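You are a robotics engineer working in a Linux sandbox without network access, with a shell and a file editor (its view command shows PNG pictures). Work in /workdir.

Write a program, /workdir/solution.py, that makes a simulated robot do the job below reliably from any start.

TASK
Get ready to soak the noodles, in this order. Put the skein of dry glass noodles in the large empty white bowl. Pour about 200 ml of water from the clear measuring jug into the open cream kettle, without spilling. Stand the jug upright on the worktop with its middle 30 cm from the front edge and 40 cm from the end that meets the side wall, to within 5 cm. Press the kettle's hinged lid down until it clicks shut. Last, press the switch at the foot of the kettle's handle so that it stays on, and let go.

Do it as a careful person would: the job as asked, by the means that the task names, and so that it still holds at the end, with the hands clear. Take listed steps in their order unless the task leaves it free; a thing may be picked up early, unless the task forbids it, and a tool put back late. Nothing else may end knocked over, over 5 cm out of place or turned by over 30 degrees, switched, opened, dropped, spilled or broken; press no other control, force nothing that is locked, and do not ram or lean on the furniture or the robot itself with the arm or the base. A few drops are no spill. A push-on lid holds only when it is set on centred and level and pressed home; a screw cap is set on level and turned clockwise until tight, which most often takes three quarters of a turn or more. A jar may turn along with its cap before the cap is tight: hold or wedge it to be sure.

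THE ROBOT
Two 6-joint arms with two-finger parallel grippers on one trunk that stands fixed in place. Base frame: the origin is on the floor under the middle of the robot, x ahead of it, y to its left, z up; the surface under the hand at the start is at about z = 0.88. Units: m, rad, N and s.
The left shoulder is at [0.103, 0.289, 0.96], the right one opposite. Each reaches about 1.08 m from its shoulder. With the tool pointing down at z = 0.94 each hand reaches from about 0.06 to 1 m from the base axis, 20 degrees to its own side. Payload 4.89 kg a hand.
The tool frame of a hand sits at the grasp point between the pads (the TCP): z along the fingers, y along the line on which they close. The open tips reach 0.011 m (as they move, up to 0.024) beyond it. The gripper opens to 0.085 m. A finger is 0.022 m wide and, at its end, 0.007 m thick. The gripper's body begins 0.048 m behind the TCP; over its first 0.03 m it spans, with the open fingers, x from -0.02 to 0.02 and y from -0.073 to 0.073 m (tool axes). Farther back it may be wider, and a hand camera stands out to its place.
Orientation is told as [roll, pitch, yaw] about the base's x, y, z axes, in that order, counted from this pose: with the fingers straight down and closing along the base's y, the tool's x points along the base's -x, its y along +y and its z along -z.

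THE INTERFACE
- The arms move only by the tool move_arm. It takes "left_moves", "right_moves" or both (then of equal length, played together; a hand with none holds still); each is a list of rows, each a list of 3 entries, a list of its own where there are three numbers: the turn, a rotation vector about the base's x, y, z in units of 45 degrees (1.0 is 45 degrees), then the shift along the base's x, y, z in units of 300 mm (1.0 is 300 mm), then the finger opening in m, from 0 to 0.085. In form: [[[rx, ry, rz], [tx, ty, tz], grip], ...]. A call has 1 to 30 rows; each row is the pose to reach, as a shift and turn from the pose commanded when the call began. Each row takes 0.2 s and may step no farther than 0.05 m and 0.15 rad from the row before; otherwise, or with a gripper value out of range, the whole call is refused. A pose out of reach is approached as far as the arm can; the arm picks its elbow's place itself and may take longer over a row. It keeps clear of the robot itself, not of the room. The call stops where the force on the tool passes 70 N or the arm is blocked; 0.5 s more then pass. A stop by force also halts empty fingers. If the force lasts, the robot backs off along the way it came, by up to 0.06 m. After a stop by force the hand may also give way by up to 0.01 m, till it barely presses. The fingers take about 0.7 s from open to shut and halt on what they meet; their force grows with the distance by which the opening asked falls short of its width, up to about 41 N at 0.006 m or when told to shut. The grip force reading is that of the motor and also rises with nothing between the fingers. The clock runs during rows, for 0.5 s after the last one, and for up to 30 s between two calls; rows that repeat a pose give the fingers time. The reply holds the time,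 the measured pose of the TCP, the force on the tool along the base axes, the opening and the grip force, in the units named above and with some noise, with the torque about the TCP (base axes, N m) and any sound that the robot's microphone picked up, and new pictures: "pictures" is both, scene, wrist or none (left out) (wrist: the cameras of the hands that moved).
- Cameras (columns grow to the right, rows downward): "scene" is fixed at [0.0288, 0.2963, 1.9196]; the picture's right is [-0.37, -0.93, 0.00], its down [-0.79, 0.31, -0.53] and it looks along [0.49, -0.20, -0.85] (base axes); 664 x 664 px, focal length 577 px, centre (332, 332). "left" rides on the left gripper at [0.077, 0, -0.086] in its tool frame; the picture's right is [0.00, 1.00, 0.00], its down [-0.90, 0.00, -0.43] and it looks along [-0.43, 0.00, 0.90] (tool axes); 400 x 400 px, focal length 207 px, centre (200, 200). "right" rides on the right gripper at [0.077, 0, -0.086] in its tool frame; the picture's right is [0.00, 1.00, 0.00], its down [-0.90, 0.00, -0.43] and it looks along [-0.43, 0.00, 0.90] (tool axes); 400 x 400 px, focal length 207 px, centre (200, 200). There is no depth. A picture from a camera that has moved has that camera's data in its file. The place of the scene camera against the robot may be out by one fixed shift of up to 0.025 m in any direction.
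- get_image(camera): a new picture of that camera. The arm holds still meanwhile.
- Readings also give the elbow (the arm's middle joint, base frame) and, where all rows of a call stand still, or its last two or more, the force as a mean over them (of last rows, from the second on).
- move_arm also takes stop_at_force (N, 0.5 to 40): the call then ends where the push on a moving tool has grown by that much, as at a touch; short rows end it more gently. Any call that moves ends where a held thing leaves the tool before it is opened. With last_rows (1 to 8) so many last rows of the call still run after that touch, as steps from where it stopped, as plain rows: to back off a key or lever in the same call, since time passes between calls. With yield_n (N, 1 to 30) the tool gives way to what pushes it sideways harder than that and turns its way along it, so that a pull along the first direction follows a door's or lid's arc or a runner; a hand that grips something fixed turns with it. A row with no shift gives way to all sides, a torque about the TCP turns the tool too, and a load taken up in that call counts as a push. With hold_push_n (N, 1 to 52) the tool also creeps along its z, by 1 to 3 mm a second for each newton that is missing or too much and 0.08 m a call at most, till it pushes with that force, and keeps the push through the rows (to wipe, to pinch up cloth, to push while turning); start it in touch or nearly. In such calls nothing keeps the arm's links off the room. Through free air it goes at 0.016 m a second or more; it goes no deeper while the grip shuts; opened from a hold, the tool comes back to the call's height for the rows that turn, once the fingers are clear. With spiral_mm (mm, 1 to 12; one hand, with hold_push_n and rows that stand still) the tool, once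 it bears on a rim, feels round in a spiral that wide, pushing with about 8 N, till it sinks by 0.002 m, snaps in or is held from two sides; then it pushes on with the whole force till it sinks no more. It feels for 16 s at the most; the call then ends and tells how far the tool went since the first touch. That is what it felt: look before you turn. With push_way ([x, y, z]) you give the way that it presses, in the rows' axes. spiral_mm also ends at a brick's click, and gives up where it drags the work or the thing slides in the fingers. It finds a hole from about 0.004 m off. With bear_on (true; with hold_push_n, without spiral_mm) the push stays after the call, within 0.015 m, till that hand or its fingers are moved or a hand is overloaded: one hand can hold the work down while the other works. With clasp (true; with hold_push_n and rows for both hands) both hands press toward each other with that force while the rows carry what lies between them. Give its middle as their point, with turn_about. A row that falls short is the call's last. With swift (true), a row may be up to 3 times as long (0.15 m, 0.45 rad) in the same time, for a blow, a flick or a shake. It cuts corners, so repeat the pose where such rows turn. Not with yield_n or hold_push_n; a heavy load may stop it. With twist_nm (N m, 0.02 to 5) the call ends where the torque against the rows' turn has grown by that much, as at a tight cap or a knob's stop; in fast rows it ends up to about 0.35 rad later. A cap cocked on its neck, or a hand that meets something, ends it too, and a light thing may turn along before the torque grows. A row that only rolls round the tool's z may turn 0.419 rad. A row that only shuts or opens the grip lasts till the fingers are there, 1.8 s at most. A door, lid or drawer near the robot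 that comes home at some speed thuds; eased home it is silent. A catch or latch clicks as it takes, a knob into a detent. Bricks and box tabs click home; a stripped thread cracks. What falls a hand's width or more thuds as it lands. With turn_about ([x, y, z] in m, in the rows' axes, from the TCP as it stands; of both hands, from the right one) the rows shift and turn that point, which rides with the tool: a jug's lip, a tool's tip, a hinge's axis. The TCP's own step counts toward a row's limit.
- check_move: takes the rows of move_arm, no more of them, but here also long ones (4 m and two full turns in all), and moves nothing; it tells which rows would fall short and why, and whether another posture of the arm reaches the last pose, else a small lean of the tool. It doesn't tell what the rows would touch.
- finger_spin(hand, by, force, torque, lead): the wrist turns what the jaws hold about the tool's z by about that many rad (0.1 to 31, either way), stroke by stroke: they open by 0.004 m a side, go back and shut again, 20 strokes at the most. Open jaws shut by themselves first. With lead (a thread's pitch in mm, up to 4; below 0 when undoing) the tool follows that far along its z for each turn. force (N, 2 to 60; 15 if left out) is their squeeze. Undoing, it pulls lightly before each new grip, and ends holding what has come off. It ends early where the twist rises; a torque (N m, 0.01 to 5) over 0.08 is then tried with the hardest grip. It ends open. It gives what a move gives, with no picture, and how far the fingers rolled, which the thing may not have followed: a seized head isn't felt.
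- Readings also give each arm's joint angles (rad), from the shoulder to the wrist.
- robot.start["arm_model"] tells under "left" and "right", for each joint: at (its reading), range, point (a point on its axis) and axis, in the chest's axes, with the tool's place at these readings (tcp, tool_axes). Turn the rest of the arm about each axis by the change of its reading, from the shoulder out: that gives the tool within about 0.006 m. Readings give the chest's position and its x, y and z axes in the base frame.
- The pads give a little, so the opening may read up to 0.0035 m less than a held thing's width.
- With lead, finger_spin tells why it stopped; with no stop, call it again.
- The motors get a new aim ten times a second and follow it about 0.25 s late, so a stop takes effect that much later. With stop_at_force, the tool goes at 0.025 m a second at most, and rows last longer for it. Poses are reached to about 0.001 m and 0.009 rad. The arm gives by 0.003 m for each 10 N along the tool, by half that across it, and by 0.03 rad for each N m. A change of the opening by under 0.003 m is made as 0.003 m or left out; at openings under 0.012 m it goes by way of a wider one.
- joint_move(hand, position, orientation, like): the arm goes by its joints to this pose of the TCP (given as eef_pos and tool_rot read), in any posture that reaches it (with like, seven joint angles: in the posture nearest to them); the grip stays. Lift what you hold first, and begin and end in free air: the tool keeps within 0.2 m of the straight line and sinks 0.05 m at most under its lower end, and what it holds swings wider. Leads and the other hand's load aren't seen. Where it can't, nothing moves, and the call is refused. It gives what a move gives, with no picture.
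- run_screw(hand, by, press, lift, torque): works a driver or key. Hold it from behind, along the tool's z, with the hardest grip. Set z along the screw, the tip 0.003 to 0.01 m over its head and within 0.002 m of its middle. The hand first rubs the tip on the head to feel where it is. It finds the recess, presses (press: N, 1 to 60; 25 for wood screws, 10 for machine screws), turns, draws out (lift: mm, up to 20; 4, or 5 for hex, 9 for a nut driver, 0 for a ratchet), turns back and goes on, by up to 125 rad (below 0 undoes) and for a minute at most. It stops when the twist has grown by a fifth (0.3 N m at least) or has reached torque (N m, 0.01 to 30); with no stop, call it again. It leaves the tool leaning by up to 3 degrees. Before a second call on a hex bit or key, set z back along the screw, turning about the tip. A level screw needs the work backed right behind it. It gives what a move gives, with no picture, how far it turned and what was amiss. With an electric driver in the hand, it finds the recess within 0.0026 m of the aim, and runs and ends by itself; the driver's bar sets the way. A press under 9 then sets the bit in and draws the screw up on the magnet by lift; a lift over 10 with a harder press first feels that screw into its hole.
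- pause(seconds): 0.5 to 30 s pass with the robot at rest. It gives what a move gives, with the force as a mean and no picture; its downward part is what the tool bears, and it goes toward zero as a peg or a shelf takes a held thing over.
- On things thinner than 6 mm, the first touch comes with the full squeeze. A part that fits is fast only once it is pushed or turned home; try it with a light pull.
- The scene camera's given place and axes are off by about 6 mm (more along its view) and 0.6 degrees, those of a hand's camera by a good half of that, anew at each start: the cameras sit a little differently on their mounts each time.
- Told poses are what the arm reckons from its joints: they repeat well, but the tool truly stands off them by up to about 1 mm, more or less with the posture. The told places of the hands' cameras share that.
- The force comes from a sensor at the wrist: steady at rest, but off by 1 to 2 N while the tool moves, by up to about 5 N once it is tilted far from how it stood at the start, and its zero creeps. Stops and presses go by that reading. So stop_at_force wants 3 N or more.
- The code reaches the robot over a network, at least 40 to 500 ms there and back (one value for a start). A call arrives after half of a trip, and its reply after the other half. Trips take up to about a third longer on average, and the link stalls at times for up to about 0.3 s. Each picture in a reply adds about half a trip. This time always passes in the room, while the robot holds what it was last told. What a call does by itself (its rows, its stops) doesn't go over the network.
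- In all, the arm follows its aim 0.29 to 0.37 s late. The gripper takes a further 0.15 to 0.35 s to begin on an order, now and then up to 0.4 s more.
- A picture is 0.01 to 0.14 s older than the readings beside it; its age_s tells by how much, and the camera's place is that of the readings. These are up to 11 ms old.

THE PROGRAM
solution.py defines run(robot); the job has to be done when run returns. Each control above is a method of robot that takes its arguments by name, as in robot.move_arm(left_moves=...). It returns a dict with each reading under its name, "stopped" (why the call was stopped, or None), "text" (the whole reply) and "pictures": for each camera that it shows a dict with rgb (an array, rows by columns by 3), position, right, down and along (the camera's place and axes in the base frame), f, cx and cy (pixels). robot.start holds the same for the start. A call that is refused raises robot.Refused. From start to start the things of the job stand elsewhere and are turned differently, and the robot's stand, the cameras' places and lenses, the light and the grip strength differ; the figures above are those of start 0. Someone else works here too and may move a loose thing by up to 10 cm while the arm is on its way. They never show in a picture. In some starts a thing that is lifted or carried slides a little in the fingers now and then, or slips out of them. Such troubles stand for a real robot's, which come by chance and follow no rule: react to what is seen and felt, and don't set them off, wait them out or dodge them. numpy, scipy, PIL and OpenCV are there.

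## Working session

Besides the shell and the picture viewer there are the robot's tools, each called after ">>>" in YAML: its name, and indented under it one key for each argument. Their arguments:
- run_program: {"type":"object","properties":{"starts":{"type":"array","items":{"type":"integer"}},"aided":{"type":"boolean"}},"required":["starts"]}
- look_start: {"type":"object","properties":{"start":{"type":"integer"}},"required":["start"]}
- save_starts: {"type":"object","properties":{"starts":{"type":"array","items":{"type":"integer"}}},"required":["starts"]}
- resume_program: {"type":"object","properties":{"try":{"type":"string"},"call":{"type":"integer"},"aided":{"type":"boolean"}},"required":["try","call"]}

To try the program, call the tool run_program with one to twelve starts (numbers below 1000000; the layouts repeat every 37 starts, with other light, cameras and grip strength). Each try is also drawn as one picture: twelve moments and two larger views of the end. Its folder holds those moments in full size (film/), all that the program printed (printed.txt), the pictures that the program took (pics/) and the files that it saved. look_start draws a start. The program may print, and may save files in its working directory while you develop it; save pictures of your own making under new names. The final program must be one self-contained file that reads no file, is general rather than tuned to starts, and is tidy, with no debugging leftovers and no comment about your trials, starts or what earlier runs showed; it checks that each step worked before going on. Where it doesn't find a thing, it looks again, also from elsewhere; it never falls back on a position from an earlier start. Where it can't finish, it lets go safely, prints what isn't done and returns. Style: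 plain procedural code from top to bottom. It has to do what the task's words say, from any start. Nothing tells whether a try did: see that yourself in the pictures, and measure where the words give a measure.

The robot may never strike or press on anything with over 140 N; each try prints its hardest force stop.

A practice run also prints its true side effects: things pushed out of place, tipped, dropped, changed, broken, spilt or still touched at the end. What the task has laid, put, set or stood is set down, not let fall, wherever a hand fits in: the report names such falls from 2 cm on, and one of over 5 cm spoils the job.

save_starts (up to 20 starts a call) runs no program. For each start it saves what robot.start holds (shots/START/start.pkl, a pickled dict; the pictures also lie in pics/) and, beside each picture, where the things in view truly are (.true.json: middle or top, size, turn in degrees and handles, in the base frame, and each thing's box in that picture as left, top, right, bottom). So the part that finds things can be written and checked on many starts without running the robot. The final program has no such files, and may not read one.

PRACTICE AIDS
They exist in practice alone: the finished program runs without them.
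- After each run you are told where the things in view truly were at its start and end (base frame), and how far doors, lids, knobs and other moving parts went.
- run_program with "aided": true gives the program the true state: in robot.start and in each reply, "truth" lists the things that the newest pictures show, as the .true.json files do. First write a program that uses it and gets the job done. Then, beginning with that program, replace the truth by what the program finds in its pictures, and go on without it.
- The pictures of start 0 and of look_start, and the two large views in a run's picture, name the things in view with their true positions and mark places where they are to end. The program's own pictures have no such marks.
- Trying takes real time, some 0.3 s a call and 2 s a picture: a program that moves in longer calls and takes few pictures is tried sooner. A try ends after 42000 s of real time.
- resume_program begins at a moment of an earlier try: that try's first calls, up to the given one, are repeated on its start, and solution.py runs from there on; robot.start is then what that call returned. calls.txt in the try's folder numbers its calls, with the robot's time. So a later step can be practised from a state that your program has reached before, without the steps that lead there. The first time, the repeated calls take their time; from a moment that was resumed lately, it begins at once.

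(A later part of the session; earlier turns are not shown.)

```bash
cd /workdir && cat src/a_head.py src/d_job.py
```

```text
"""Get ready to soak the noodles.

Skein into the bowl, 200 ml from the jug into the kettle, jug to its place, lid shut, kettle on.
Lengths are in metres and angles in degrees; places are in the base frame.
"""
import cv2
import numpy as np
from scipy.spatial.transform import Rotation

# The job
POUR_ML = 200.0
GOAL_FROM_FRONT, GOAL_FROM_WALL = 0.30, 0.40

# The things (heights are above the worktop)
TOP = 0.88
BOWL_RADIUS, BOWL_FOOT, BOWL_HEIGHT = 0.0945, 0.035, 0.085
# Jug frame: origin under its axis, x toward the handle, z up.
JUG_FOOT, JUG_RIM, JUG_HEIGHT = 0.050, 0.0595, 0.145
JUG_FLOOR, WATER_RADIUS, JUG_TAPER = 0.003, 0.0483, 0.069
JUG_BAR = 0.094
JUG_LIP = np.array([-0.072, 0.0, 0.141])
# The left hand takes the jug from the front while its handle points this way.
HANDLE_WAY = 108.0
# Water (ml) that stays in the jug when the hand tilts it so far.
KEEPS_ML = [9, 17, 26, 36, 47, 58, 70, 81, 92, 118, 182, 257, 341, 410, 600, 780]
KEEPS_TILT = [80, 79, 78, 77, 76, 75, 74, 73, 72, 70, 66, 62, 58, 55, 45, 33]
# Kettle frame: origin under its axis, x toward the handle, z up.
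KETTLE_RIM = 0.212
LID_HINGE = np.array([0.0617, 0.0, 0.215])
LID_OPEN = 82.0
SWITCH_BEARING, SWITCH_RADIUS, SWITCH_HEIGHT = -60.0, 0.114, 0.042

# The robot
UP = np.array([0.0, 0.0, 1.0])
TOOL_DOWN = np.diag([-1.0, 1.0, -1.0])
CAMERA_IN_TOOL, CAMERA_TILT = np.array([0.077, 0.0, -0.086]), 25.46
# Half of the open hand's outline as its camera sees it: pad, finger link and palm (tool frame).
HAND_OUTLINE = [
    [(0.0101, 0.0500, 0.0094), (0.0101, 0.0420, 0.0094), (-0.0096, 0.0424, 0.0098),
     (-0.0098, 0.0424, -0.0080), (-0.0099, 0.0424, -0.0263)],
    [(0.0198, 0.0300, -0.0486), (0.0206, 0.0200, -0.0603)],
    [(0.0110, 0.0149, -0.0486), (0.0110, 0.0080, -0.0486), (0.0072, 0.0, -0.0486)],
    [(0.0060, 0.0177, -0.0488), (0.0017, 0.0226, -0.0486), (-0.0051, 0.0270, -0.0475)]]
FINGERTIP = 0.024
# The skein is brittle, so the fingers only shut a little under its width: openings, and forces in N.
SKEIN_GRIPS = (0.053, 0.052, 0.051, 0.050)
FIRM_GRIP, NO_GRIP = 2.0, 0.5
EMPTY_OPENING = 0.005
SHOULDER_HEIGHT, ARM_LENGTH, ARM_OFFSET, WRIST_LINK, HAND_LENGTH = 0.96, 0.817, 0.133, 0.100, 0.242
WRIST_TURN, WRIST_FOLD, WRIST_NEAREST = 168.0, 64.0, 0.225
# Balls (x, y, z, radius in the tool frame) that hold the hand, its camera and its wrist.
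HAND_BALLS = np.array([
    (0, 0.042, -0.005, 0.013), (0, -0.042, -0.005, 0.013), (0, 0.052, -0.035, 0.019),
    (0, -0.052, -0.035, 0.019), (0, 0.050, -0.065, 0.024), (0, -0.050, -0.065, 0.024),
    (0, 0, -0.095, 0.045), (0, 0, -0.135, 0.045), (0, 0, -0.185, 0.045), (0, 0, -0.242, 0.06),
    (-0.04, 0, -0.11, 0.028), (0.08, 0, -0.092, 0.028), (0.05, 0, -0.11, 0.02)])


class NotDone(Exception):
    """A step of the job can't be finished."""


class Slipped(Exception):
    """The held thing has left the fingers."""


# ---------------------------------------------------------------- geometry

def turn(axis, angle):
    return Rotation.from_rotvec(np.asarray(axis, float) * np.radians(angle)).as_matrix()


def along(bearing):
    """Level unit vector with this bearing."""
    return np.array([np.cos(np.radians(bearing)), np.sin(np.radians(bearing)), 0.0])


def bearing_of(vector):
    return np.degrees(np.arctan2(vector[1], vector[0]))


def wrap(angle):
    return (angle + 180.0) % 360.0 - 180.0


def at(place, height=0.0):
    """The point at this height above a place on the worktop."""
    return np.array([place[0], place[1], TOP + height])


def apart(a, b):
    return float(np.hypot(a[0] - b[0], a[1] - b[1]))


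def aim(bearing, pitch=90.0):
    """Tool axes for fingers that point along a bearing, pitched down (90 is straight down)."""
    return turn(UP, bearing) @ turn([0, 1, 0], pitch - 90.0) @ TOOL_DOWN


def heading_of(axes):
    return bearing_of(axes[:, 1]) - 90.0


def arm_base(bot, hand):
    return np.array(bot["robot"].start["arm_model"][hand]["point"][0]) + UP * SHOULDER_HEIGHT


def arm_bearing(bot, hand, point, axes):
    """Bearing of the upright plane in which the arm lies at this tool pose."""
    wrist = point - HAND_LENGTH * axes[:, 2] - arm_base(bot, hand)
    offset = np.degrees(np.arcsin(min(1.0, ARM_OFFSET / np.hypot(wrist[0], wrist[1]))))
    return bearing_of(wrist) + (offset if hand == "left" else -offset)


def posture(bot, hand, point, axes):
    """Spare reach, the forearm's end and the last joint's angle at this tool pose."""
    across = along(arm_bearing(bot, hand, point, axes) + 90.0)
    link = np.cross(axes[:, 2], across)
    link /= np.linalg.norm(link)
    side = 1.0 if hand == "left" else -1.0
    forearm_end = point - HAND_LENGTH * axes[:, 2] - WRIST_LINK * link + side * ARM_OFFSET * across
    spare = ARM_LENGTH - np.linalg.norm(forearm_end - arm_base(bot, hand))
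    return spare, forearm_end, np.degrees(np.arctan2(-axes[:, 1] @ link, -axes[:, 0] @ link))


# ---------------------------------------------------------------- motion

def pose(bot, hand):
    reply = bot["reply"]
    axes = Rotation.from_euler("xyz", reply[hand + "_tool_rot"]).as_matrix() @ TOOL_DOWN
    return np.array(reply[hand + "_eef_pos"]), axes


def opening(bot, hand):
    return bot["reply"][hand + "_grip_width"]


def grip_force(bot, hand):
    return bot["reply"][hand + "_finger_force"]


def follow(bot, hand, poses, **options):
    """Play tool poses, one a row. Tells whether they all ran."""
    for first in range(0, len(poses), 30):
        here, axes = pose(bot, hand)
        rows = [[(Rotation.from_matrix(a @ axes.T).as_rotvec() / (np.pi / 4)).tolist(),
                 ((p - here) / 0.3).tolist(), bot["grip"][hand]] for p, a in poses[first:first + 30]]
        bot["reply"] = bot["robot"].move_arm(**{hand + "_moves": rows}, pictures="none", **options)
        bot["heard"] += str(bot["reply"].get("heard") or "")
        log(bot, hand)  # DEV
        if bot["held"] and not still_held(bot, hand):
            bot["held"] = None
            raise Slipped()
        if bot["reply"]["stopped"]:
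            return False
    return True


def move(bot, hand, point, axes=None, step=0.035, swing=6.0, gentle=False, **options):
    """Go straight to a pose, turning the way that the wrist allows. Tells whether it got there."""
    here, now = pose(bot, hand)
    point = np.asarray(point, float)
    axes = now if axes is None else axes
    ends = [arm_bearing(bot, hand, p, a) for p, a in ((here, now), (point, axes))]
    spin = (ends[1] + wrap(heading_of(axes) - ends[1])) - (ends[0] + wrap(heading_of(now) - ends[0]))
    tip = Rotation.from_matrix(turn(UP, -spin) @ axes @ now.T).as_rotvec(degrees=True)
    rows = max(1.0, np.linalg.norm(point - here) / step, np.hypot(spin, np.linalg.norm(tip)) / swing)
    count = int(np.ceil(rows * (1.6 if gentle else 1.0)))
    shares = np.arange(1, count + 1) / count
    if gentle:
        shares = (1 - np.cos(np.pi * shares)) / 2
    poses = [(here + s * (point - here), turn(UP, s * spin) @ turn(tip, s) @ now) for s in shares]
    return follow(bot, hand, poses, **options) and np.linalg.norm(pose(bot, hand)[0] - point) < 0.008


def go(bot, hand, point, axes=None, **options):
    """A move through free air, which has to arrive."""
    if not (move(bot, hand, point, axes, **options) or move(bot, hand, point, axes, **options)):
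        raise NotDone("the %s hand can't get to %s" % (hand, np.round(point, 3)))


def shift(bot, hand, by, **options):
    return move(bot, hand, pose(bot, hand)[0] + by, **options)


def rise(bot, hand, height):
    """Go up until the tool is at least this high above the worktop, drawing in where reach is short."""
    here, axes = pose(bot, hand)
    if here[2] < TOP + height - 0.005:
        short = max(0.0, 0.03 - posture(bot, hand, at(here, height), axes)[0])
        move(bot, hand, at(here, height) + 1.3 * short * along(bearing_of(arm_base(bot, hand) - here)))


def set_grip(bot, hand, width):
    bot["grip"][hand] = float(np.clip(width, 0.0, 0.085))
    rows = [[[0, 0, 0], [0, 0, 0], bot["grip"][hand]]] * 3
    bot["reply"] = bot["robot"].move_arm(**{hand + "_moves": rows}, pictures="none")
    log(bot, hand)  # DEV
    return opening(bot, hand)


def park(bot, hand):
    """Take a hand up and out of the other one's way, without swinging its shoulder over the worktop."""
    rise(bot, hand, 0.30)
    if hand == "left":
        go(bot, hand, [0.50, 0.34, 1.54], aim(0, 30))
    else:
        go(bot, hand, [0.50, -0.56, 1.36], aim(0))



# ---------------------------------------------------------------- planning

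def gap_to_cone(points, place, foot, rim, height, hollow=False):
    """Distance from points to an upright tapered vessel."""
    out = np.hypot(points[:, 0] - place[0], points[:, 1] - place[1])
    level = points[:, 2] - TOP
    share = ((out - foot) * (rim - foot) + level * height) / ((rim - foot) ** 2 + height ** 2)
    share = np.clip(share, 0.0, 1.0)
    gap = np.hypot(out - foot - share * (rim - foot), level - share * height)
    inside = out < foot + share * (rim - foot)
    return gap if hollow else np.where(inside, np.where(level > height, level - height, -gap), gap)


def wall_gap(room, points):
    return (at(room["corner"]["place"]) - points) @ along(room["corner"]["yaw"] + 90.0)


def room_to_spare(bot, hand, room, point, axes, at_work=None):
    """The least margin at a pose to the arm's limits, the wall, and the jug and bowl unless at work there."""
    spare, forearm_end, wrist = posture(bot, hand, point, axes)
    balls, radii = point + HAND_BALLS[:, :3] @ axes.T, HAND_BALLS[:, 3]
    gaps = [wall_gap(room, balls),
            gap_to_cone(balls, room["bowl"]["place"], BOWL_FOOT, BOWL_RADIUS, BOWL_HEIGHT, at_work == "bowl")]
    if at_work != "jug":
        jug = room["jug"]
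        gaps += [gap_to_cone(balls, at(jug["place"]) + out * along(jug["yaw"]), foot, rim, JUG_HEIGHT)
                 for out, foot, rim in ((0.0, JUG_FOOT, JUG_RIM), (0.085, 0.018, 0.018), (-0.045, 0.005, 0.028))]
    return min((np.min(gaps, axis=0) - radii)[2 if at_work == "bowl" else 0:].min(), spare / 2,
               wall_gap(room, forearm_end) - 0.07, (WRIST_TURN - abs(wrist)) / 500,
               apart(point - HAND_LENGTH * axes[:, 2], arm_base(bot, hand)) - WRIST_NEAREST)


def leaning(bot, hand, place, lean):
    """The turn that draws the wrist back toward its shoulder, so that the tool reaches farther."""
    return turn(along(bearing_of(at(place) - arm_base(bot, hand)) - 90.0), lean)


def overhead(bot, hand, place, pitch=90.0):
    """A pose from which the hand's camera looks down on a place."""
    for lean in (0, 10, 20, 30):
        tip = leaning(bot, hand, place, lean)
        point, axes = at(place, 0.07) + tip @ [0.03, 0.0, 0.23], tip @ aim(0, pitch)
        if posture(bot, hand, point, axes)[0] > 0.02:
            break
    return point, axes


def plan_pick(bot, hand, room):
    """Pose for taking the skein across its width, and the way back from it; leans only to make room."""
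    point = at(room["skein"]["place"], 0.024)
    plans = []
    for flip, lean, tilt in lattice((0, 180), (0, -12, 12, -24, 24), (0, -8, 8, -16, 16)):
        axes = aim(room["skein"]["yaw"] + flip, 90 + lean) @ turn([1, 0, 0], tilt)
        spare = min(room_to_spare(bot, hand, room, point - back * axes[:, 2], axes) for back in (0, 0.05, 0.1, 0.19))
        wrist = posture(bot, hand, point, axes)[2]
        plans.append((min(spare, 0.025) - 0.0003 * abs(lean) - 0.0007 * abs(tilt) - 0.00002 * abs(wrist), axes))
    axes = max(plans, key=lambda plan: plan[0])[1]
    print("plan_pick", hand, round(max(plan[0] for plan in plans), 3), axes[:, 2].round(2))  # DEV
    return point, axes, -axes[:, 2]


def plan_drop(bot, hand, room):
    """Pose for laying the held skein in the bowl, and the way back from it."""
    point = at(room["bowl"]["place"], 0.045)
    plans = []
    for lean, spin in lattice((0, 12, 24), np.arange(-180, 180, 15)):
        axes = leaning(bot, hand, point, lean) @ turn(UP, spin) @ bot["taken with"]
        spare = min(room_to_spare(bot, hand, room, point + UP * lift, axes, "bowl") for lift in (0.005, 0.16))
        wrist = posture(bot, hand, point, axes)[2]
        plans.append((min(spare, 0.012) - 0.0003 * lean - 0.00002 * abs(wrist), axes))
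    print("plan_drop", hand, round(max(plan[0] for plan in plans), 3))  # DEV
    return point, max(plans, key=lambda plan: plan[0])[1], UP


def goal_place(room):
    """Where the jug's axis is to stand; the handle draws the jug's middle a little its way."""
    corner = room["corner"]
    middle = at(corner["place"]) + GOAL_FROM_FRONT * along(corner["yaw"]) - GOAL_FROM_WALL * along(corner["yaw"] + 90)
    return (middle - 0.007 * along(HANDLE_WAY))[:2]


def slide_path(jug, spot, spin, flip):
    """Places, yaws and tool poses of a jug that is slid by the top of its handle, first aside and then round."""
    count = int(max(abs(spin) / 2.2, apart(spot, jug["place"]) / 0.004, 6))
    path = []
    for share in np.arange(count + 1) / count:
        aside, around = (1 - np.cos(np.pi * np.clip([share / 0.7, (share - 0.2) / 0.8], 0, 1))) / 2
        place, yaw = jug["place"] + aside * (spot - jug["place"]), jug["yaw"] + around * spin
        path.append((place, yaw, at(place, 0.115) + 0.092 * along(yaw), aim(yaw + flip)))
    return path


def plan_slide(bot, room, spot):
    """The roomiest way to slide the jug to a spot with its handle to the left: spin and the hand's flip."""
    jug, bowl = room["jug"], room["bowl"]["place"]
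    short = wrap(HANDLE_WAY - jug["yaw"])
    plans = []
    for spin, flip in lattice((short, short - np.copysign(360, short)), (0, 180)):
        spare = min(min(room_to_spare(bot, "left", room, point, axes, "jug"), apart(point, bowl) - 0.11)
                    for _, _, point, axes in slide_path(jug, spot, spin, flip))
        plans.append((min(spare, 0.02) - 0.00004 * (abs(spin) + flip / 3), spin, flip))
    print("plan_slide", np.round(max(plans), 3), spot)  # DEV
    return max(plans)[1:]


def holding(origin, axes):
    """Tool pose that holds the jug at this pose, by its handle and from the side."""
    grip_axes = aim(-90, 30)
    return origin + axes @ ([JUG_BAR, 0, 0.085] - 0.011 * grip_axes[:, 2]), axes @ grip_axes


def side_view(jug):
    """Tool pose with the camera low in front of the jug."""
    axes = aim(jug["yaw"] - 90, 40)
    camera = at(jug["place"], 0.10) - 0.215 * along(jug["yaw"] - 90) + 0.02 * along(jug["yaw"])
    return camera - axes @ CAMERA_IN_TOOL, axes


def side_room(bot, room, jug):
    """The margin for coming at the jug from the side, which needs it near its goal and turned the right way."""
    point, axes = holding(at(jug["place"]), turn(UP, jug["yaw"]))
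    poses = side_view(jug), (point, axes), (point - 0.07 * axes[:, 2] + 0.012 * along(jug["yaw"]), axes)
    spare = min(room_to_spare(bot, "left", room, *one, "jug") for one in poses)
    fold = abs(wrap(heading_of(axes) - arm_bearing(bot, "left", *poses[-1])))
    ahead, left = jug["place"] - goal_place(room)
< truncated lines 337-456 >
...  room["corner"] = find_corner([look(bot, "left")])
    report("corner", room["corner"])  # DEV
    if not room["corner"]:
        raise NotDone("the worktop's corner can't be found")
    for name, finder in FINDERS.items():
        room[name] = finder(views, room)
        report(name, room[name])  # DEV
        if not room[name]:
            search(bot, "left", room, name)
    view_jug(bot, room)


# ---------------------------------------------------------------- the skein

def pinch_skein(bot, hand):
    """Shut on the skein no harder than it takes to hold it. Tells whether the grip is firm."""
    for width in SKEIN_GRIPS:
        # The fingers don't make small changes, so each grip starts from a wider opening.
        set_grip(bot, hand, width + 0.007)
        set_grip(bot, hand, width)
        # The squeeze can overshoot and fall slack before it settles.
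        forces = []
        for seconds in (1.0, 0.5):
            bot["reply"] = bot["robot"].pause(seconds=seconds)
            log(bot, hand)  # DEV
            forces.append(grip_force(bot, hand))
        if min(forces) > FIRM_GRIP:
            return True
    return False


def take_skein(bot, hand, room):
    """Lift the skein. Tells whether it is in the hand."""
    bot["grip"][hand] = 0.085
    point, axes = close_in(bot, hand, room, "skein", lambda: plan_pick(bot, hand, room), [0.19, 0.095])
    bot["grip"][hand] = 0.076
    move(bot, hand, point - 0.05 * axes[:, 2], axes, stop_at_force=6)
    move(bot, hand, point, axes, stop_at_force=6)
    if pose(bot, hand)[0][2] < point[2] + 0.005 and pinch_skein(bot, hand):
        bot["held"], bot["taken with"] = "skein", axes
    else:
        set_grip(bot, hand, 0.076)
    go(bot, hand, point - 0.19 * axes[:, 2], axes, step=0.02)
    return bot["held"] is not None


def lay_skein(bot, hand, room):
    """Lower the skein until it bears on the bowl, and let go."""
    for _ in range(4):
        point, axes = close_in(bot, hand, room, "bowl", lambda: plan_drop(bot, hand, room), [0.16, 0.083])
        arrived = move(bot, hand, point, axes, stop_at_force=4)
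        if not arrived and pose(bot, hand)[0][2] > point[2] + 0.016:
            move(bot, hand, point, axes, stop_at_force=4)
        if bot["reply"]["stopped"] and pose(bot, hand)[0][2] < point[2] + 0.04:
            bot["held"] = None
            set_grip(bot, hand, 0.068)
            return
        rise(bot, hand, 0.20)
    raise NotDone("the skein doesn't come to rest in the bowl")


def skein_is_in_bowl(bot, hand, room):
    rise(bot, hand, 0.20)
    view = look(bot, hand)
    room["bowl"] = find_bowl([view], room, room["bowl"]["place"]) or room["bowl"]
    inside = bowl_holds_skein(view, room["bowl"])  # DEV
    print("in bowl", inside, FITS["inbowl"])  # DEV
    return bowl_holds_skein(view, room["bowl"])


def noodles_into_bowl(bot, room):
    for _ in range(5):
        hand = min(("left", "right"), key=lambda one: max(
            apart(arm_base(bot, one), room[name]["place"]) for name in ("skein", "bowl")))
        park(bot, "right" if hand == "left" else "left")
        bot["hand"] = hand
        try:
            if not take_skein(bot, hand, room):
                continue
            lay_skein(bot, hand, room)
            last_held = room["bowl"]["place"]
        except Slipped:
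            last_held = pose(bot, hand)[0][:2]
            rise(bot, hand, 0.30)
            go(bot, hand, *overhead(bot, hand, room["bowl"]["place"]))
        if skein_is_in_bowl(bot, hand, room):
            park(bot, "right")
            bot["hand"] = "left"
            return
        bot["grip"][hand] = 0.085
        search(bot, hand, room, "skein", last_held)
    raise NotDone("the skein can't be got into the bowl")


# ---------------------------------------------------------------- the jug

def slide_jug(bot, room, spot):
    """Take the top of the handle, and slide the jug to a spot with the handle to the left."""
    def plan():
        chosen[:] = plan_slide(bot, room, spot)
        return slide_path(room["jug"], spot, *chosen)[0][2:] + (UP,)

    chosen = []
    bot["grip"]["left"] = 0.06
    point, axes = close_in(bot, "left", room, "jug", plan, [0.11])
    go(bot, "left", point + UP * 0.06, axes)
    move(bot, "left", point, axes, stop_at_force=5)
    if pose(bot, "left")[0][2] < point[2] + 0.004 and abs(set_grip(bot, "left", 0.0) - 0.022) < 0.004:
        spin = chosen[0] + wrap(HANDLE_WAY - room["jug"]["yaw"] - chosen[0])
        path = slide_path(room["jug"], spot, spin, chosen[1])
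        poses = [(point + UP * 0.003, axes) for _, _, point, axes in path]
        if follow(bot, "left", poses + [path[-1][2:]]):
            room["jug"] = {"place": spot, "yaw": HANDLE_WAY}
    set_grip(bot, "left", 0.06)
    rise(bot, "left", 0.22)


def measure_water(bot, room):
    """Get the jug to stand side-on to the hand, and read from its level how much it holds."""
    for _ in range(6):
        view_jug(bot, room)
        if side_room(bot, room, room["jug"]) < 0.005:
            slide_jug(bot, room, staging_spot(bot, room))
            continue
        point, axes = side_view(room["jug"])
        go(bot, "left", at(point, 0.24), axes)
        go(bot, "left", point + UP * 0.07, axes)
        move(bot, "left", point, axes, stop_at_force=6)
        found = find_level(look(bot, "left"), room["jug"])
        report("level", found)  # DEV
        if found:
            room["jug"], room["level"] = found, found["level"]
            return millilitres(found["level"])
    raise NotDone("the water level can't be read")


def back_off_jug(bot, height):
    """Open, and draw the fingers out of the handle at the height at which they went in."""
    bot["held"] = None
    set_grip(bot, "left", 0.022)
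    bot["grip"]["left"] = 0.03
    point, axes = pose(bot, "left")
    out = along(heading_of(axes) + 90)
    point = np.append(point[:2], min(point[2], height)) + 0.004 * out
    move(bot, "left", point, axes, stop_at_force=6)
    move(bot, "left", point - 0.065 * axes[:, 2] + 0.004 * out, axes, step=0.012)


def take_jug(bot, room):
    """Lift the jug by its handle. Tells whether it is in the hand."""
    jug = room["jug"]
    point, axes = holding(at(jug["place"]), turn(UP, jug["yaw"]))
    out = along(jug["yaw"])
    bot["grip"]["left"] = 0.032
    go(bot, "left", point - 0.07 * axes[:, 2] + 0.012 * out + 0.01 * UP, axes)
    go(bot, "left", point - 0.05 * axes[:, 2] + 0.004 * out, axes)
    found = find_level(look(bot, "left"), jug)
    report("level", found)  # DEV
    if not found or apart(found["place"], jug["place"]) > 0.007:
        shift(bot, "left", -0.02 * axes[:, 2])
        return False
    if move(bot, "left", point + 0.004 * out, axes, stop_at_force=6):
        bot["grip"]["left"] = 0.022
        move(bot, "left", point, axes)
        if EMPTY_OPENING < set_grip(bot, "left", 0.0) < 0.015:
            bot["held"] = "jug"
            go(bot, "left", at(point, 0.30), axes, step=0.012, gentle=True)
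            return True
    back_off_jug(bot, point[2])
    return False


def pour(bot, room, first, last):
    """Tilt the held jug over the kettle, from short of where the water starts to run up to the last tilt."""
    for _ in range(3):
        go(bot, "left", at(room["kettle"]["place"] + [-0.29, -0.10], 0.30), holding(UP, turn(UP, 90))[1],
           step=0.015, swing=2.5, gentle=True)
        found = find_kettle([look(bot, "left")], room, room["kettle"]["place"])
        report("kettle", found)  # DEV
        if not found or apart(found["place"], room["kettle"]["place"]) < 0.015:
            break
        room["kettle"] = found
    place, heading, ready = room["kettle"]["place"], room["kettle"]["yaw"] - 3, first - 12
    # The jug is tilted short of the kettle, where the arm has room by the wall.
    shares = (1 - np.cos(np.pi * np.arange(31) / 30)) / 2
    tipping = [pouring(place + [-0.22 + 0.02 * s, -0.14 + 0.10 * s], heading, s * ready) for s in shares]
    go(bot, "left", *tipping[0], step=0.015, swing=2.5, gentle=True)
    reached = (follow(bot, "left", tipping[1:])
               and move(bot, "left", *pouring(place, heading, ready), step=0.012, gentle=True))
    if reached:
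        look(bot, "left")  # DEV
        tilts = np.linspace(ready, last, int((last - ready) / 0.45) + 2)
        if follow(bot, "left", [pouring(place, heading, tilt) for tilt in tilts[1:]]):
            bot["reply"] = bot["robot"].pause(seconds=4)
        move(bot, "left", *pouring(place, heading, (ready + last) / 2), swing=1.2)
        move(bot, "left", *pouring(place, heading, ready), swing=1.2)
    go(bot, "left", *tipping[-1], step=0.015, gentle=True)
    follow(bot, "left", tipping[::-1])
    if not reached:
        raise NotDone("the jug can't be brought over the kettle")


def stand_jug(bot, room):
    """Lower the held jug at its goal until the worktop bears it, and let go."""
    goal = goal_place(room)
    # The jug hangs a little in the fingers; the hand leans against that.
    point, axes = holding(at(goal), turn(UP, HANDLE_WAY) @ turn([0, 1, 0], 2))
    go(bot, "left", at(point, 0.30), axes, step=0.02, swing=3, gentle=True)
    go(bot, "left", point + UP * 0.05, axes, step=0.02, gentle=True)
    look(bot, "left")  # DEV
    move(bot, "left", point - UP * 0.015, axes, step=0.003, stop_at_force=8)
    room["jug"] = {"place": goal, "yaw": HANDLE_WAY}
    back_off_jug(bot, point[2])


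def water_into_kettle(bot, room):
    view_kettle(bot, room)
    full = water = measure_water(bot, room)
    keep, extra = max(full - POUR_ML, 0.0), 0.0
    for _ in range(6):
        try:
            if take_jug(bot, room):
                first, last = np.interp([water, keep], KEEPS_ML, KEEPS_TILT)
                print("POUR water %.0f keep %.0f first %.1f last %.1f extra %.1f" % (water, keep, first, last, extra))  # DEV
                pour(bot, room, first, last + extra)
                room["level"] = level_of(keep)
                stand_jug(bot, room)
                water = measure_water(bot, room)
                extra = min(extra + 0.7 * (last - np.interp(water, KEEPS_ML, KEEPS_TILT)), 5.0)
            else:
                water = measure_water(bot, room)
        except Slipped:
            back_off_jug(bot, np.inf)
            water = measure_water(bot, room)
        print("POURED %.0f of %.0f" % (full - water, full))  # DEV
        if full - water > 0.9 * POUR_ML:
            print("%.0f of the jug's %.0f ml went into the kettle." % (full - water, full))
            return
    raise NotDone("only %.0f ml went into the kettle" % (full - water))


def jug_to_its_place(bot, room):
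    for _ in range(4):
        if apart(room["jug"]["place"], goal_place(room)) < 0.02:
            return
        view_jug(bot, room)
        slide_jug(bot, room, goal_place(room))
        view_jug(bot, room)
    raise NotDone("the jug doesn't stay at its place")


# ---------------------------------------------------------------- the kettle

def press(bot, depth, forces):
    """Push straight down, harder by steps, until there is a click. Tells whether there was one."""
    top = pose(bot, "left")[0]
    for force in forces:
        if move(bot, "left", top - UP * depth, step=0.002, stop_at_force=force) or "click" in bot["heard"]:
            break
    move(bot, "left", top)
    return "click" in bot["heard"]


def fingertip_on_lid(kettle, axes, angle, out, above):
    """Tool pose with the shut fingers' tip so far out from the hinge and above the lid, open by this angle."""
    tip = turn(UP, kettle["yaw"]) @ (LID_HINGE + turn([0, 1, 0], angle) @ [-out, 0, above])
    return at(kettle["place"]) + tip - 0.018 * axes[:, 2], axes


def shut_lid(bot, room):
    """Tip the lid over from behind, and press its knob down."""
    bot["heard"] = ""
    for _ in range(3):
        view_kettle(bot, room)
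        kettle = room["kettle"]
        low, steep = aim(kettle["yaw"] + 90, 24), aim(kettle["yaw"] + 90, 40)
        behind = fingertip_on_lid(kettle, low, LID_OPEN, 0.105, 0.05)[0]
        bot["grip"]["left"] = 0.0
        go(bot, "left", behind - 0.14 * along(kettle["yaw"] + 90), low)
        go(bot, "left", behind, low)
        angles = np.arange(LID_OPEN + 12, 35, -3)
        follow(bot, "left", [fingertip_on_lid(kettle, low, angle, 0.105, 0.02) for angle in angles], stop_at_force=8)
        go(bot, "left", *fingertip_on_lid(kettle, steep, 0, 0.0745, 0.06))
        clicked = press(bot, 0.05, (15, 25, 40))
        shift(bot, "left", -0.12 * along(kettle["yaw"] + 90))
        if clicked:
            return
    raise NotDone("the lid doesn't click shut")


def switch_on(bot, room):
    for _ in range(3):
        view_kettle(bot, room)
        kettle = room["kettle"]
        paddle = at(kettle["place"], SWITCH_HEIGHT) + SWITCH_RADIUS * along(kettle["yaw"] + SWITCH_BEARING)
        axes = aim(kettle["yaw"] + 100, 55)
        above = paddle + UP * 0.025 - FINGERTIP * axes[:, 2]
        bot["grip"]["left"], bot["heard"] = 0.0, ""
        go(bot, "left", above - 0.07 * axes[:, 2], axes)
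        go(bot, "left", above, axes, step=0.015)
        press(bot, 0.045, (10, 18, 30))
        go(bot, "left", above - 0.07 * axes[:, 2], axes)
        lit = lamp_is_lit(look(bot, "left"), paddle)
        print("lamp", lit, FITS["lamp"], bot["heard"])  # DEV
        if lit:
            return
    raise NotDone("the switch doesn't stay on")


# ---------------------------------------------------------------- the job

def let_go(bot, room):
    """Set down whatever is in the hand, and take the hand away."""
    hand = bot["hand"]
    if bot["held"] == "jug":
        stand_jug(bot, room)
    elif bot["held"] == "skein":
        rise(bot, hand, 0.20)
        go(bot, hand, at(room["skein"]["place"], 0.20), bot["taken with"])
        move(bot, hand, at(room["skein"]["place"], 0.024), stop_at_force=4)
        bot["held"] = None
        set_grip(bot, hand, 0.076)
    park(bot, hand)


def run(robot):
    bot = {"robot": robot, "reply": robot.start, "mount": {}, "grip": {"left": 0.085, "right": 0.085},
           "hand": "left", "held": None, "heard": ""}
    # Until it is read, the jug is taken to hold somewhat more than is to be poured.
    room = {"level": level_of(1.3 * POUR_ML)}
    steps = [(survey, "finding the things"), (noodles_into_bowl, "skein into the bowl"),
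             (water_into_kettle, "water into the kettle"), (jug_to_its_place, "jug to its place"),
             (shut_lid, "lid shut"), (switch_on, "kettle switched on")]
    steps = steps[:STEPS]  # DEV
    for number, (step, _) in enumerate(steps):
        try:
            print("STEP", _)  # DEV
            step(bot, room)
        except (NotDone, robot.Refused) as trouble:
            print("Stopped: %s. Not done: %s." % (trouble, ", ".join(words for _, words in steps[number:])))
            break
    try:
        let_go(bot, room)
    except (NotDone, Slipped, robot.Refused) as trouble:
        print("The hand couldn't be taken clear:", trouble)
```

```bash
cd /workdir && sed -n 120,250p src/d_job.py
```

```text
def side_room(bot, room, jug):
    """The margin for coming at the jug from the side, which needs it near its goal and turned the right way."""
    point, axes = holding(at(jug["place"]), turn(UP, jug["yaw"]))
    poses = side_view(jug), (point, axes), (point - 0.07 * axes[:, 2] + 0.012 * along(jug["yaw"]), axes)
    spare = min(room_to_spare(bot, "left", room, *one, "jug") for one in poses)
    fold = abs(wrap(heading_of(axes) - arm_bearing(bot, "left", *poses[-1])))
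    ahead, left = jug["place"] - goal_place(room)
    return min(spare, (WRIST_FOLD - fold) / 300, (20 - abs(wrap(jug["yaw"] - HANDLE_WAY))) / 500,
               jug["place"][0] - 0.50, 0.04 - ahead, 0.09 - abs(left + 0.03),
               apart(jug["place"], room["bowl"]["place"]) - 0.15)


def staging_spot(bot, room):
    """A free spot beside the jug's goal, where the hand can take it from the side."""
    goal = goal_place(room)

    def merit(spot):
        spare = side_room(bot, room, {"place": spot, "yaw": HANDLE_WAY})
        return (min(spare, 0.035) - 0.2 * max(0, 0.075 - apart(spot, goal)) - 0.02 * apart(spot, room["jug"]["place"])
                - 0.3 * max(0, 0.24 - apart(spot, room["bowl"]["place"])))

    return max(goal + lattice(np.arange(-0.12, 0.011, 0.01), np.arange(-0.10, 0.031, 0.01)), key=merit)


def pouring(place, heading, tilt):
    """Tool pose with the tilted jug's lip just over the mouth of a kettle at this place."""
    axes = turn(UP, heading + 180) @ turn([0, 1, 0], -tilt)
    height = np.interp(tilt, [0, 30, 40, 50, 60, 70, 80], [0.16, 0.095, 0.075, 0.058, 0.044, 0.033, 0.027])
    lip = at(place, KETTLE_RIM + height) - 0.015 * along(heading)
    return holding(lip - axes @ JUG_LIP, axes)


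# ---------------------------------------------------------------- looking

def look(bot, hand):
    reply = bot["robot"].get_image(camera=hand)
    record(bot, reply, hand)  # DEV
    return study(reply["pictures"][hand], bot["mount"][hand], opening(bot, hand))


def still_held(bot, hand):
    """Whether the thing is still in the hand. The skein gives, so it is told by force or else by its strands."""
    if bot["held"] == "jug":
        return opening(bot, hand) > EMPTY_OPENING
    if grip_force(bot, hand) > NO_GRIP:
        return True
    point, axes = pose(bot, hand)
    between = point + lattice(np.linspace(-0.015, 0.025, 9), (-0.018, -0.013, 0.013, 0.018), [-0.004]) @ axes.T
    view = look(bot, hand)
    return middling(view, view["rough"], between[None], 0.1)[0] > 1.5


def search(bot, hand, room, name, near=None):
    """Look for a thing from one lookout after another, beginning where it was last seen."""
    corner = room["corner"]["place"]
    lookouts = list(corner + lattice((0.15, 0.30), (-0.22, -0.45, -0.70, -0.95)))
    if near is not None:
        lookouts = [near] + sorted(lookouts, key=lambda place: apart(place, near))
    rise(bot, hand, 0.30)
    # The second round looks only just under the camera, where a fainter likeness will do.
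    for place, within in [(place, None) for place in lookouts] + [(place, place) for place in lookouts]:
        point, axes = overhead(bot, hand, place, 55 if name == "kettle" else 90)
        if posture(bot, hand, point, axes)[0] > 0 and wall_gap(room, point) > 0.15:
            move(bot, hand, point, axes)
            found = FINDERS[name]([look(bot, hand)], room, within)
            report(name, found)  # DEV
            if found:
                room[name] = found
                return
    raise NotDone("the %s can't be found" % name)


def close_in(bot, hand, room, name, plan, gaps):
    """Near the pose of plan() by stages, finding the thing anew at each; gives that pose, corrected."""
    for _ in range(5):
        point, axes, back = plan()
        go(bot, hand, point + gaps[0] * back, axes, step=0.025)
        for gap in gaps:
            if gap != gaps[0]:
                move(bot, hand, point + gap * back, axes, stop_at_force=6)
            old, found = room[name], FINDERS[name]([look(bot, hand)], room, room[name]["place"])
            report(name, found)  # DEV
            if not found:
                break
            room[name] = found
            spin = wrap(2 * (found["yaw"] - old["yaw"])) / 2 if name == "skein" else wrap(found["yaw"] - old["yaw"])
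            if apart(found["place"], old["place"]) > 0.02 or abs(spin) > 15:
                break
            point, axes = at(found["place"]) + turn(UP, spin) @ (point - at(old["place"])), turn(UP, spin) @ axes
        else:
            return point, axes
        shift(bot, hand, (gaps[0] - gap) * back)
        if not found:
            search(bot, hand, room, name, old["place"])
    raise NotDone("the %s isn't seen at one place twice" % name)


def view_jug(bot, room):
    """Find the jug from above, where the way of its handle shows best."""
    rise(bot, "left", 0.30)
    bot["grip"]["left"] = 0.085
    close_in(bot, "left", room, "jug", lambda: overhead(bot, "left", room["jug"]["place"]) + (UP,), [0.0])


def view_kettle(bot, room):
    """Find the kettle from the front, with the arm a little off the wall."""
    heading = room["corner"]["yaw"] + 20
    axes = aim(heading, 60)
    back = -0.29 * along(heading) - axes @ CAMERA_IN_TOOL
    rise(bot, "left", 0.28)
    bot["grip"]["left"] = 0.085
    close_in(bot, "left", room, "kettle", lambda: (at(room["kettle"]["place"], 0.30) + back, axes, UP), [0.0])


def survey(bot, room):
    """Find the worktop's corner and the things, in the first pictures or else from elsewhere."""
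    pictures = bot["robot"].start["pictures"]
    for hand in ("left", "right"):
        record(bot, bot["robot"].start, hand, "start")  # DEV
        bot["mount"][hand] = find_mount(pictures[hand])
    views = [study(pictures[hand], mount) for hand, mount in bot["mount"].items()]
    park(bot, "right")
    room["corner"] = find_corner(views)
    for place in ((0.35, 0.30), (0.30, 0.20), (0.45, 0.35)):
        if not room["corner"]:
            go(bot, "left", at(place, 0.45), aim(0))
            room["corner"] = find_corner([look(bot, "left")])
    report("corner", room["corner"])  # DEV
    if not room["corner"]:
        raise NotDone("the worktop's corner can't be found")
```

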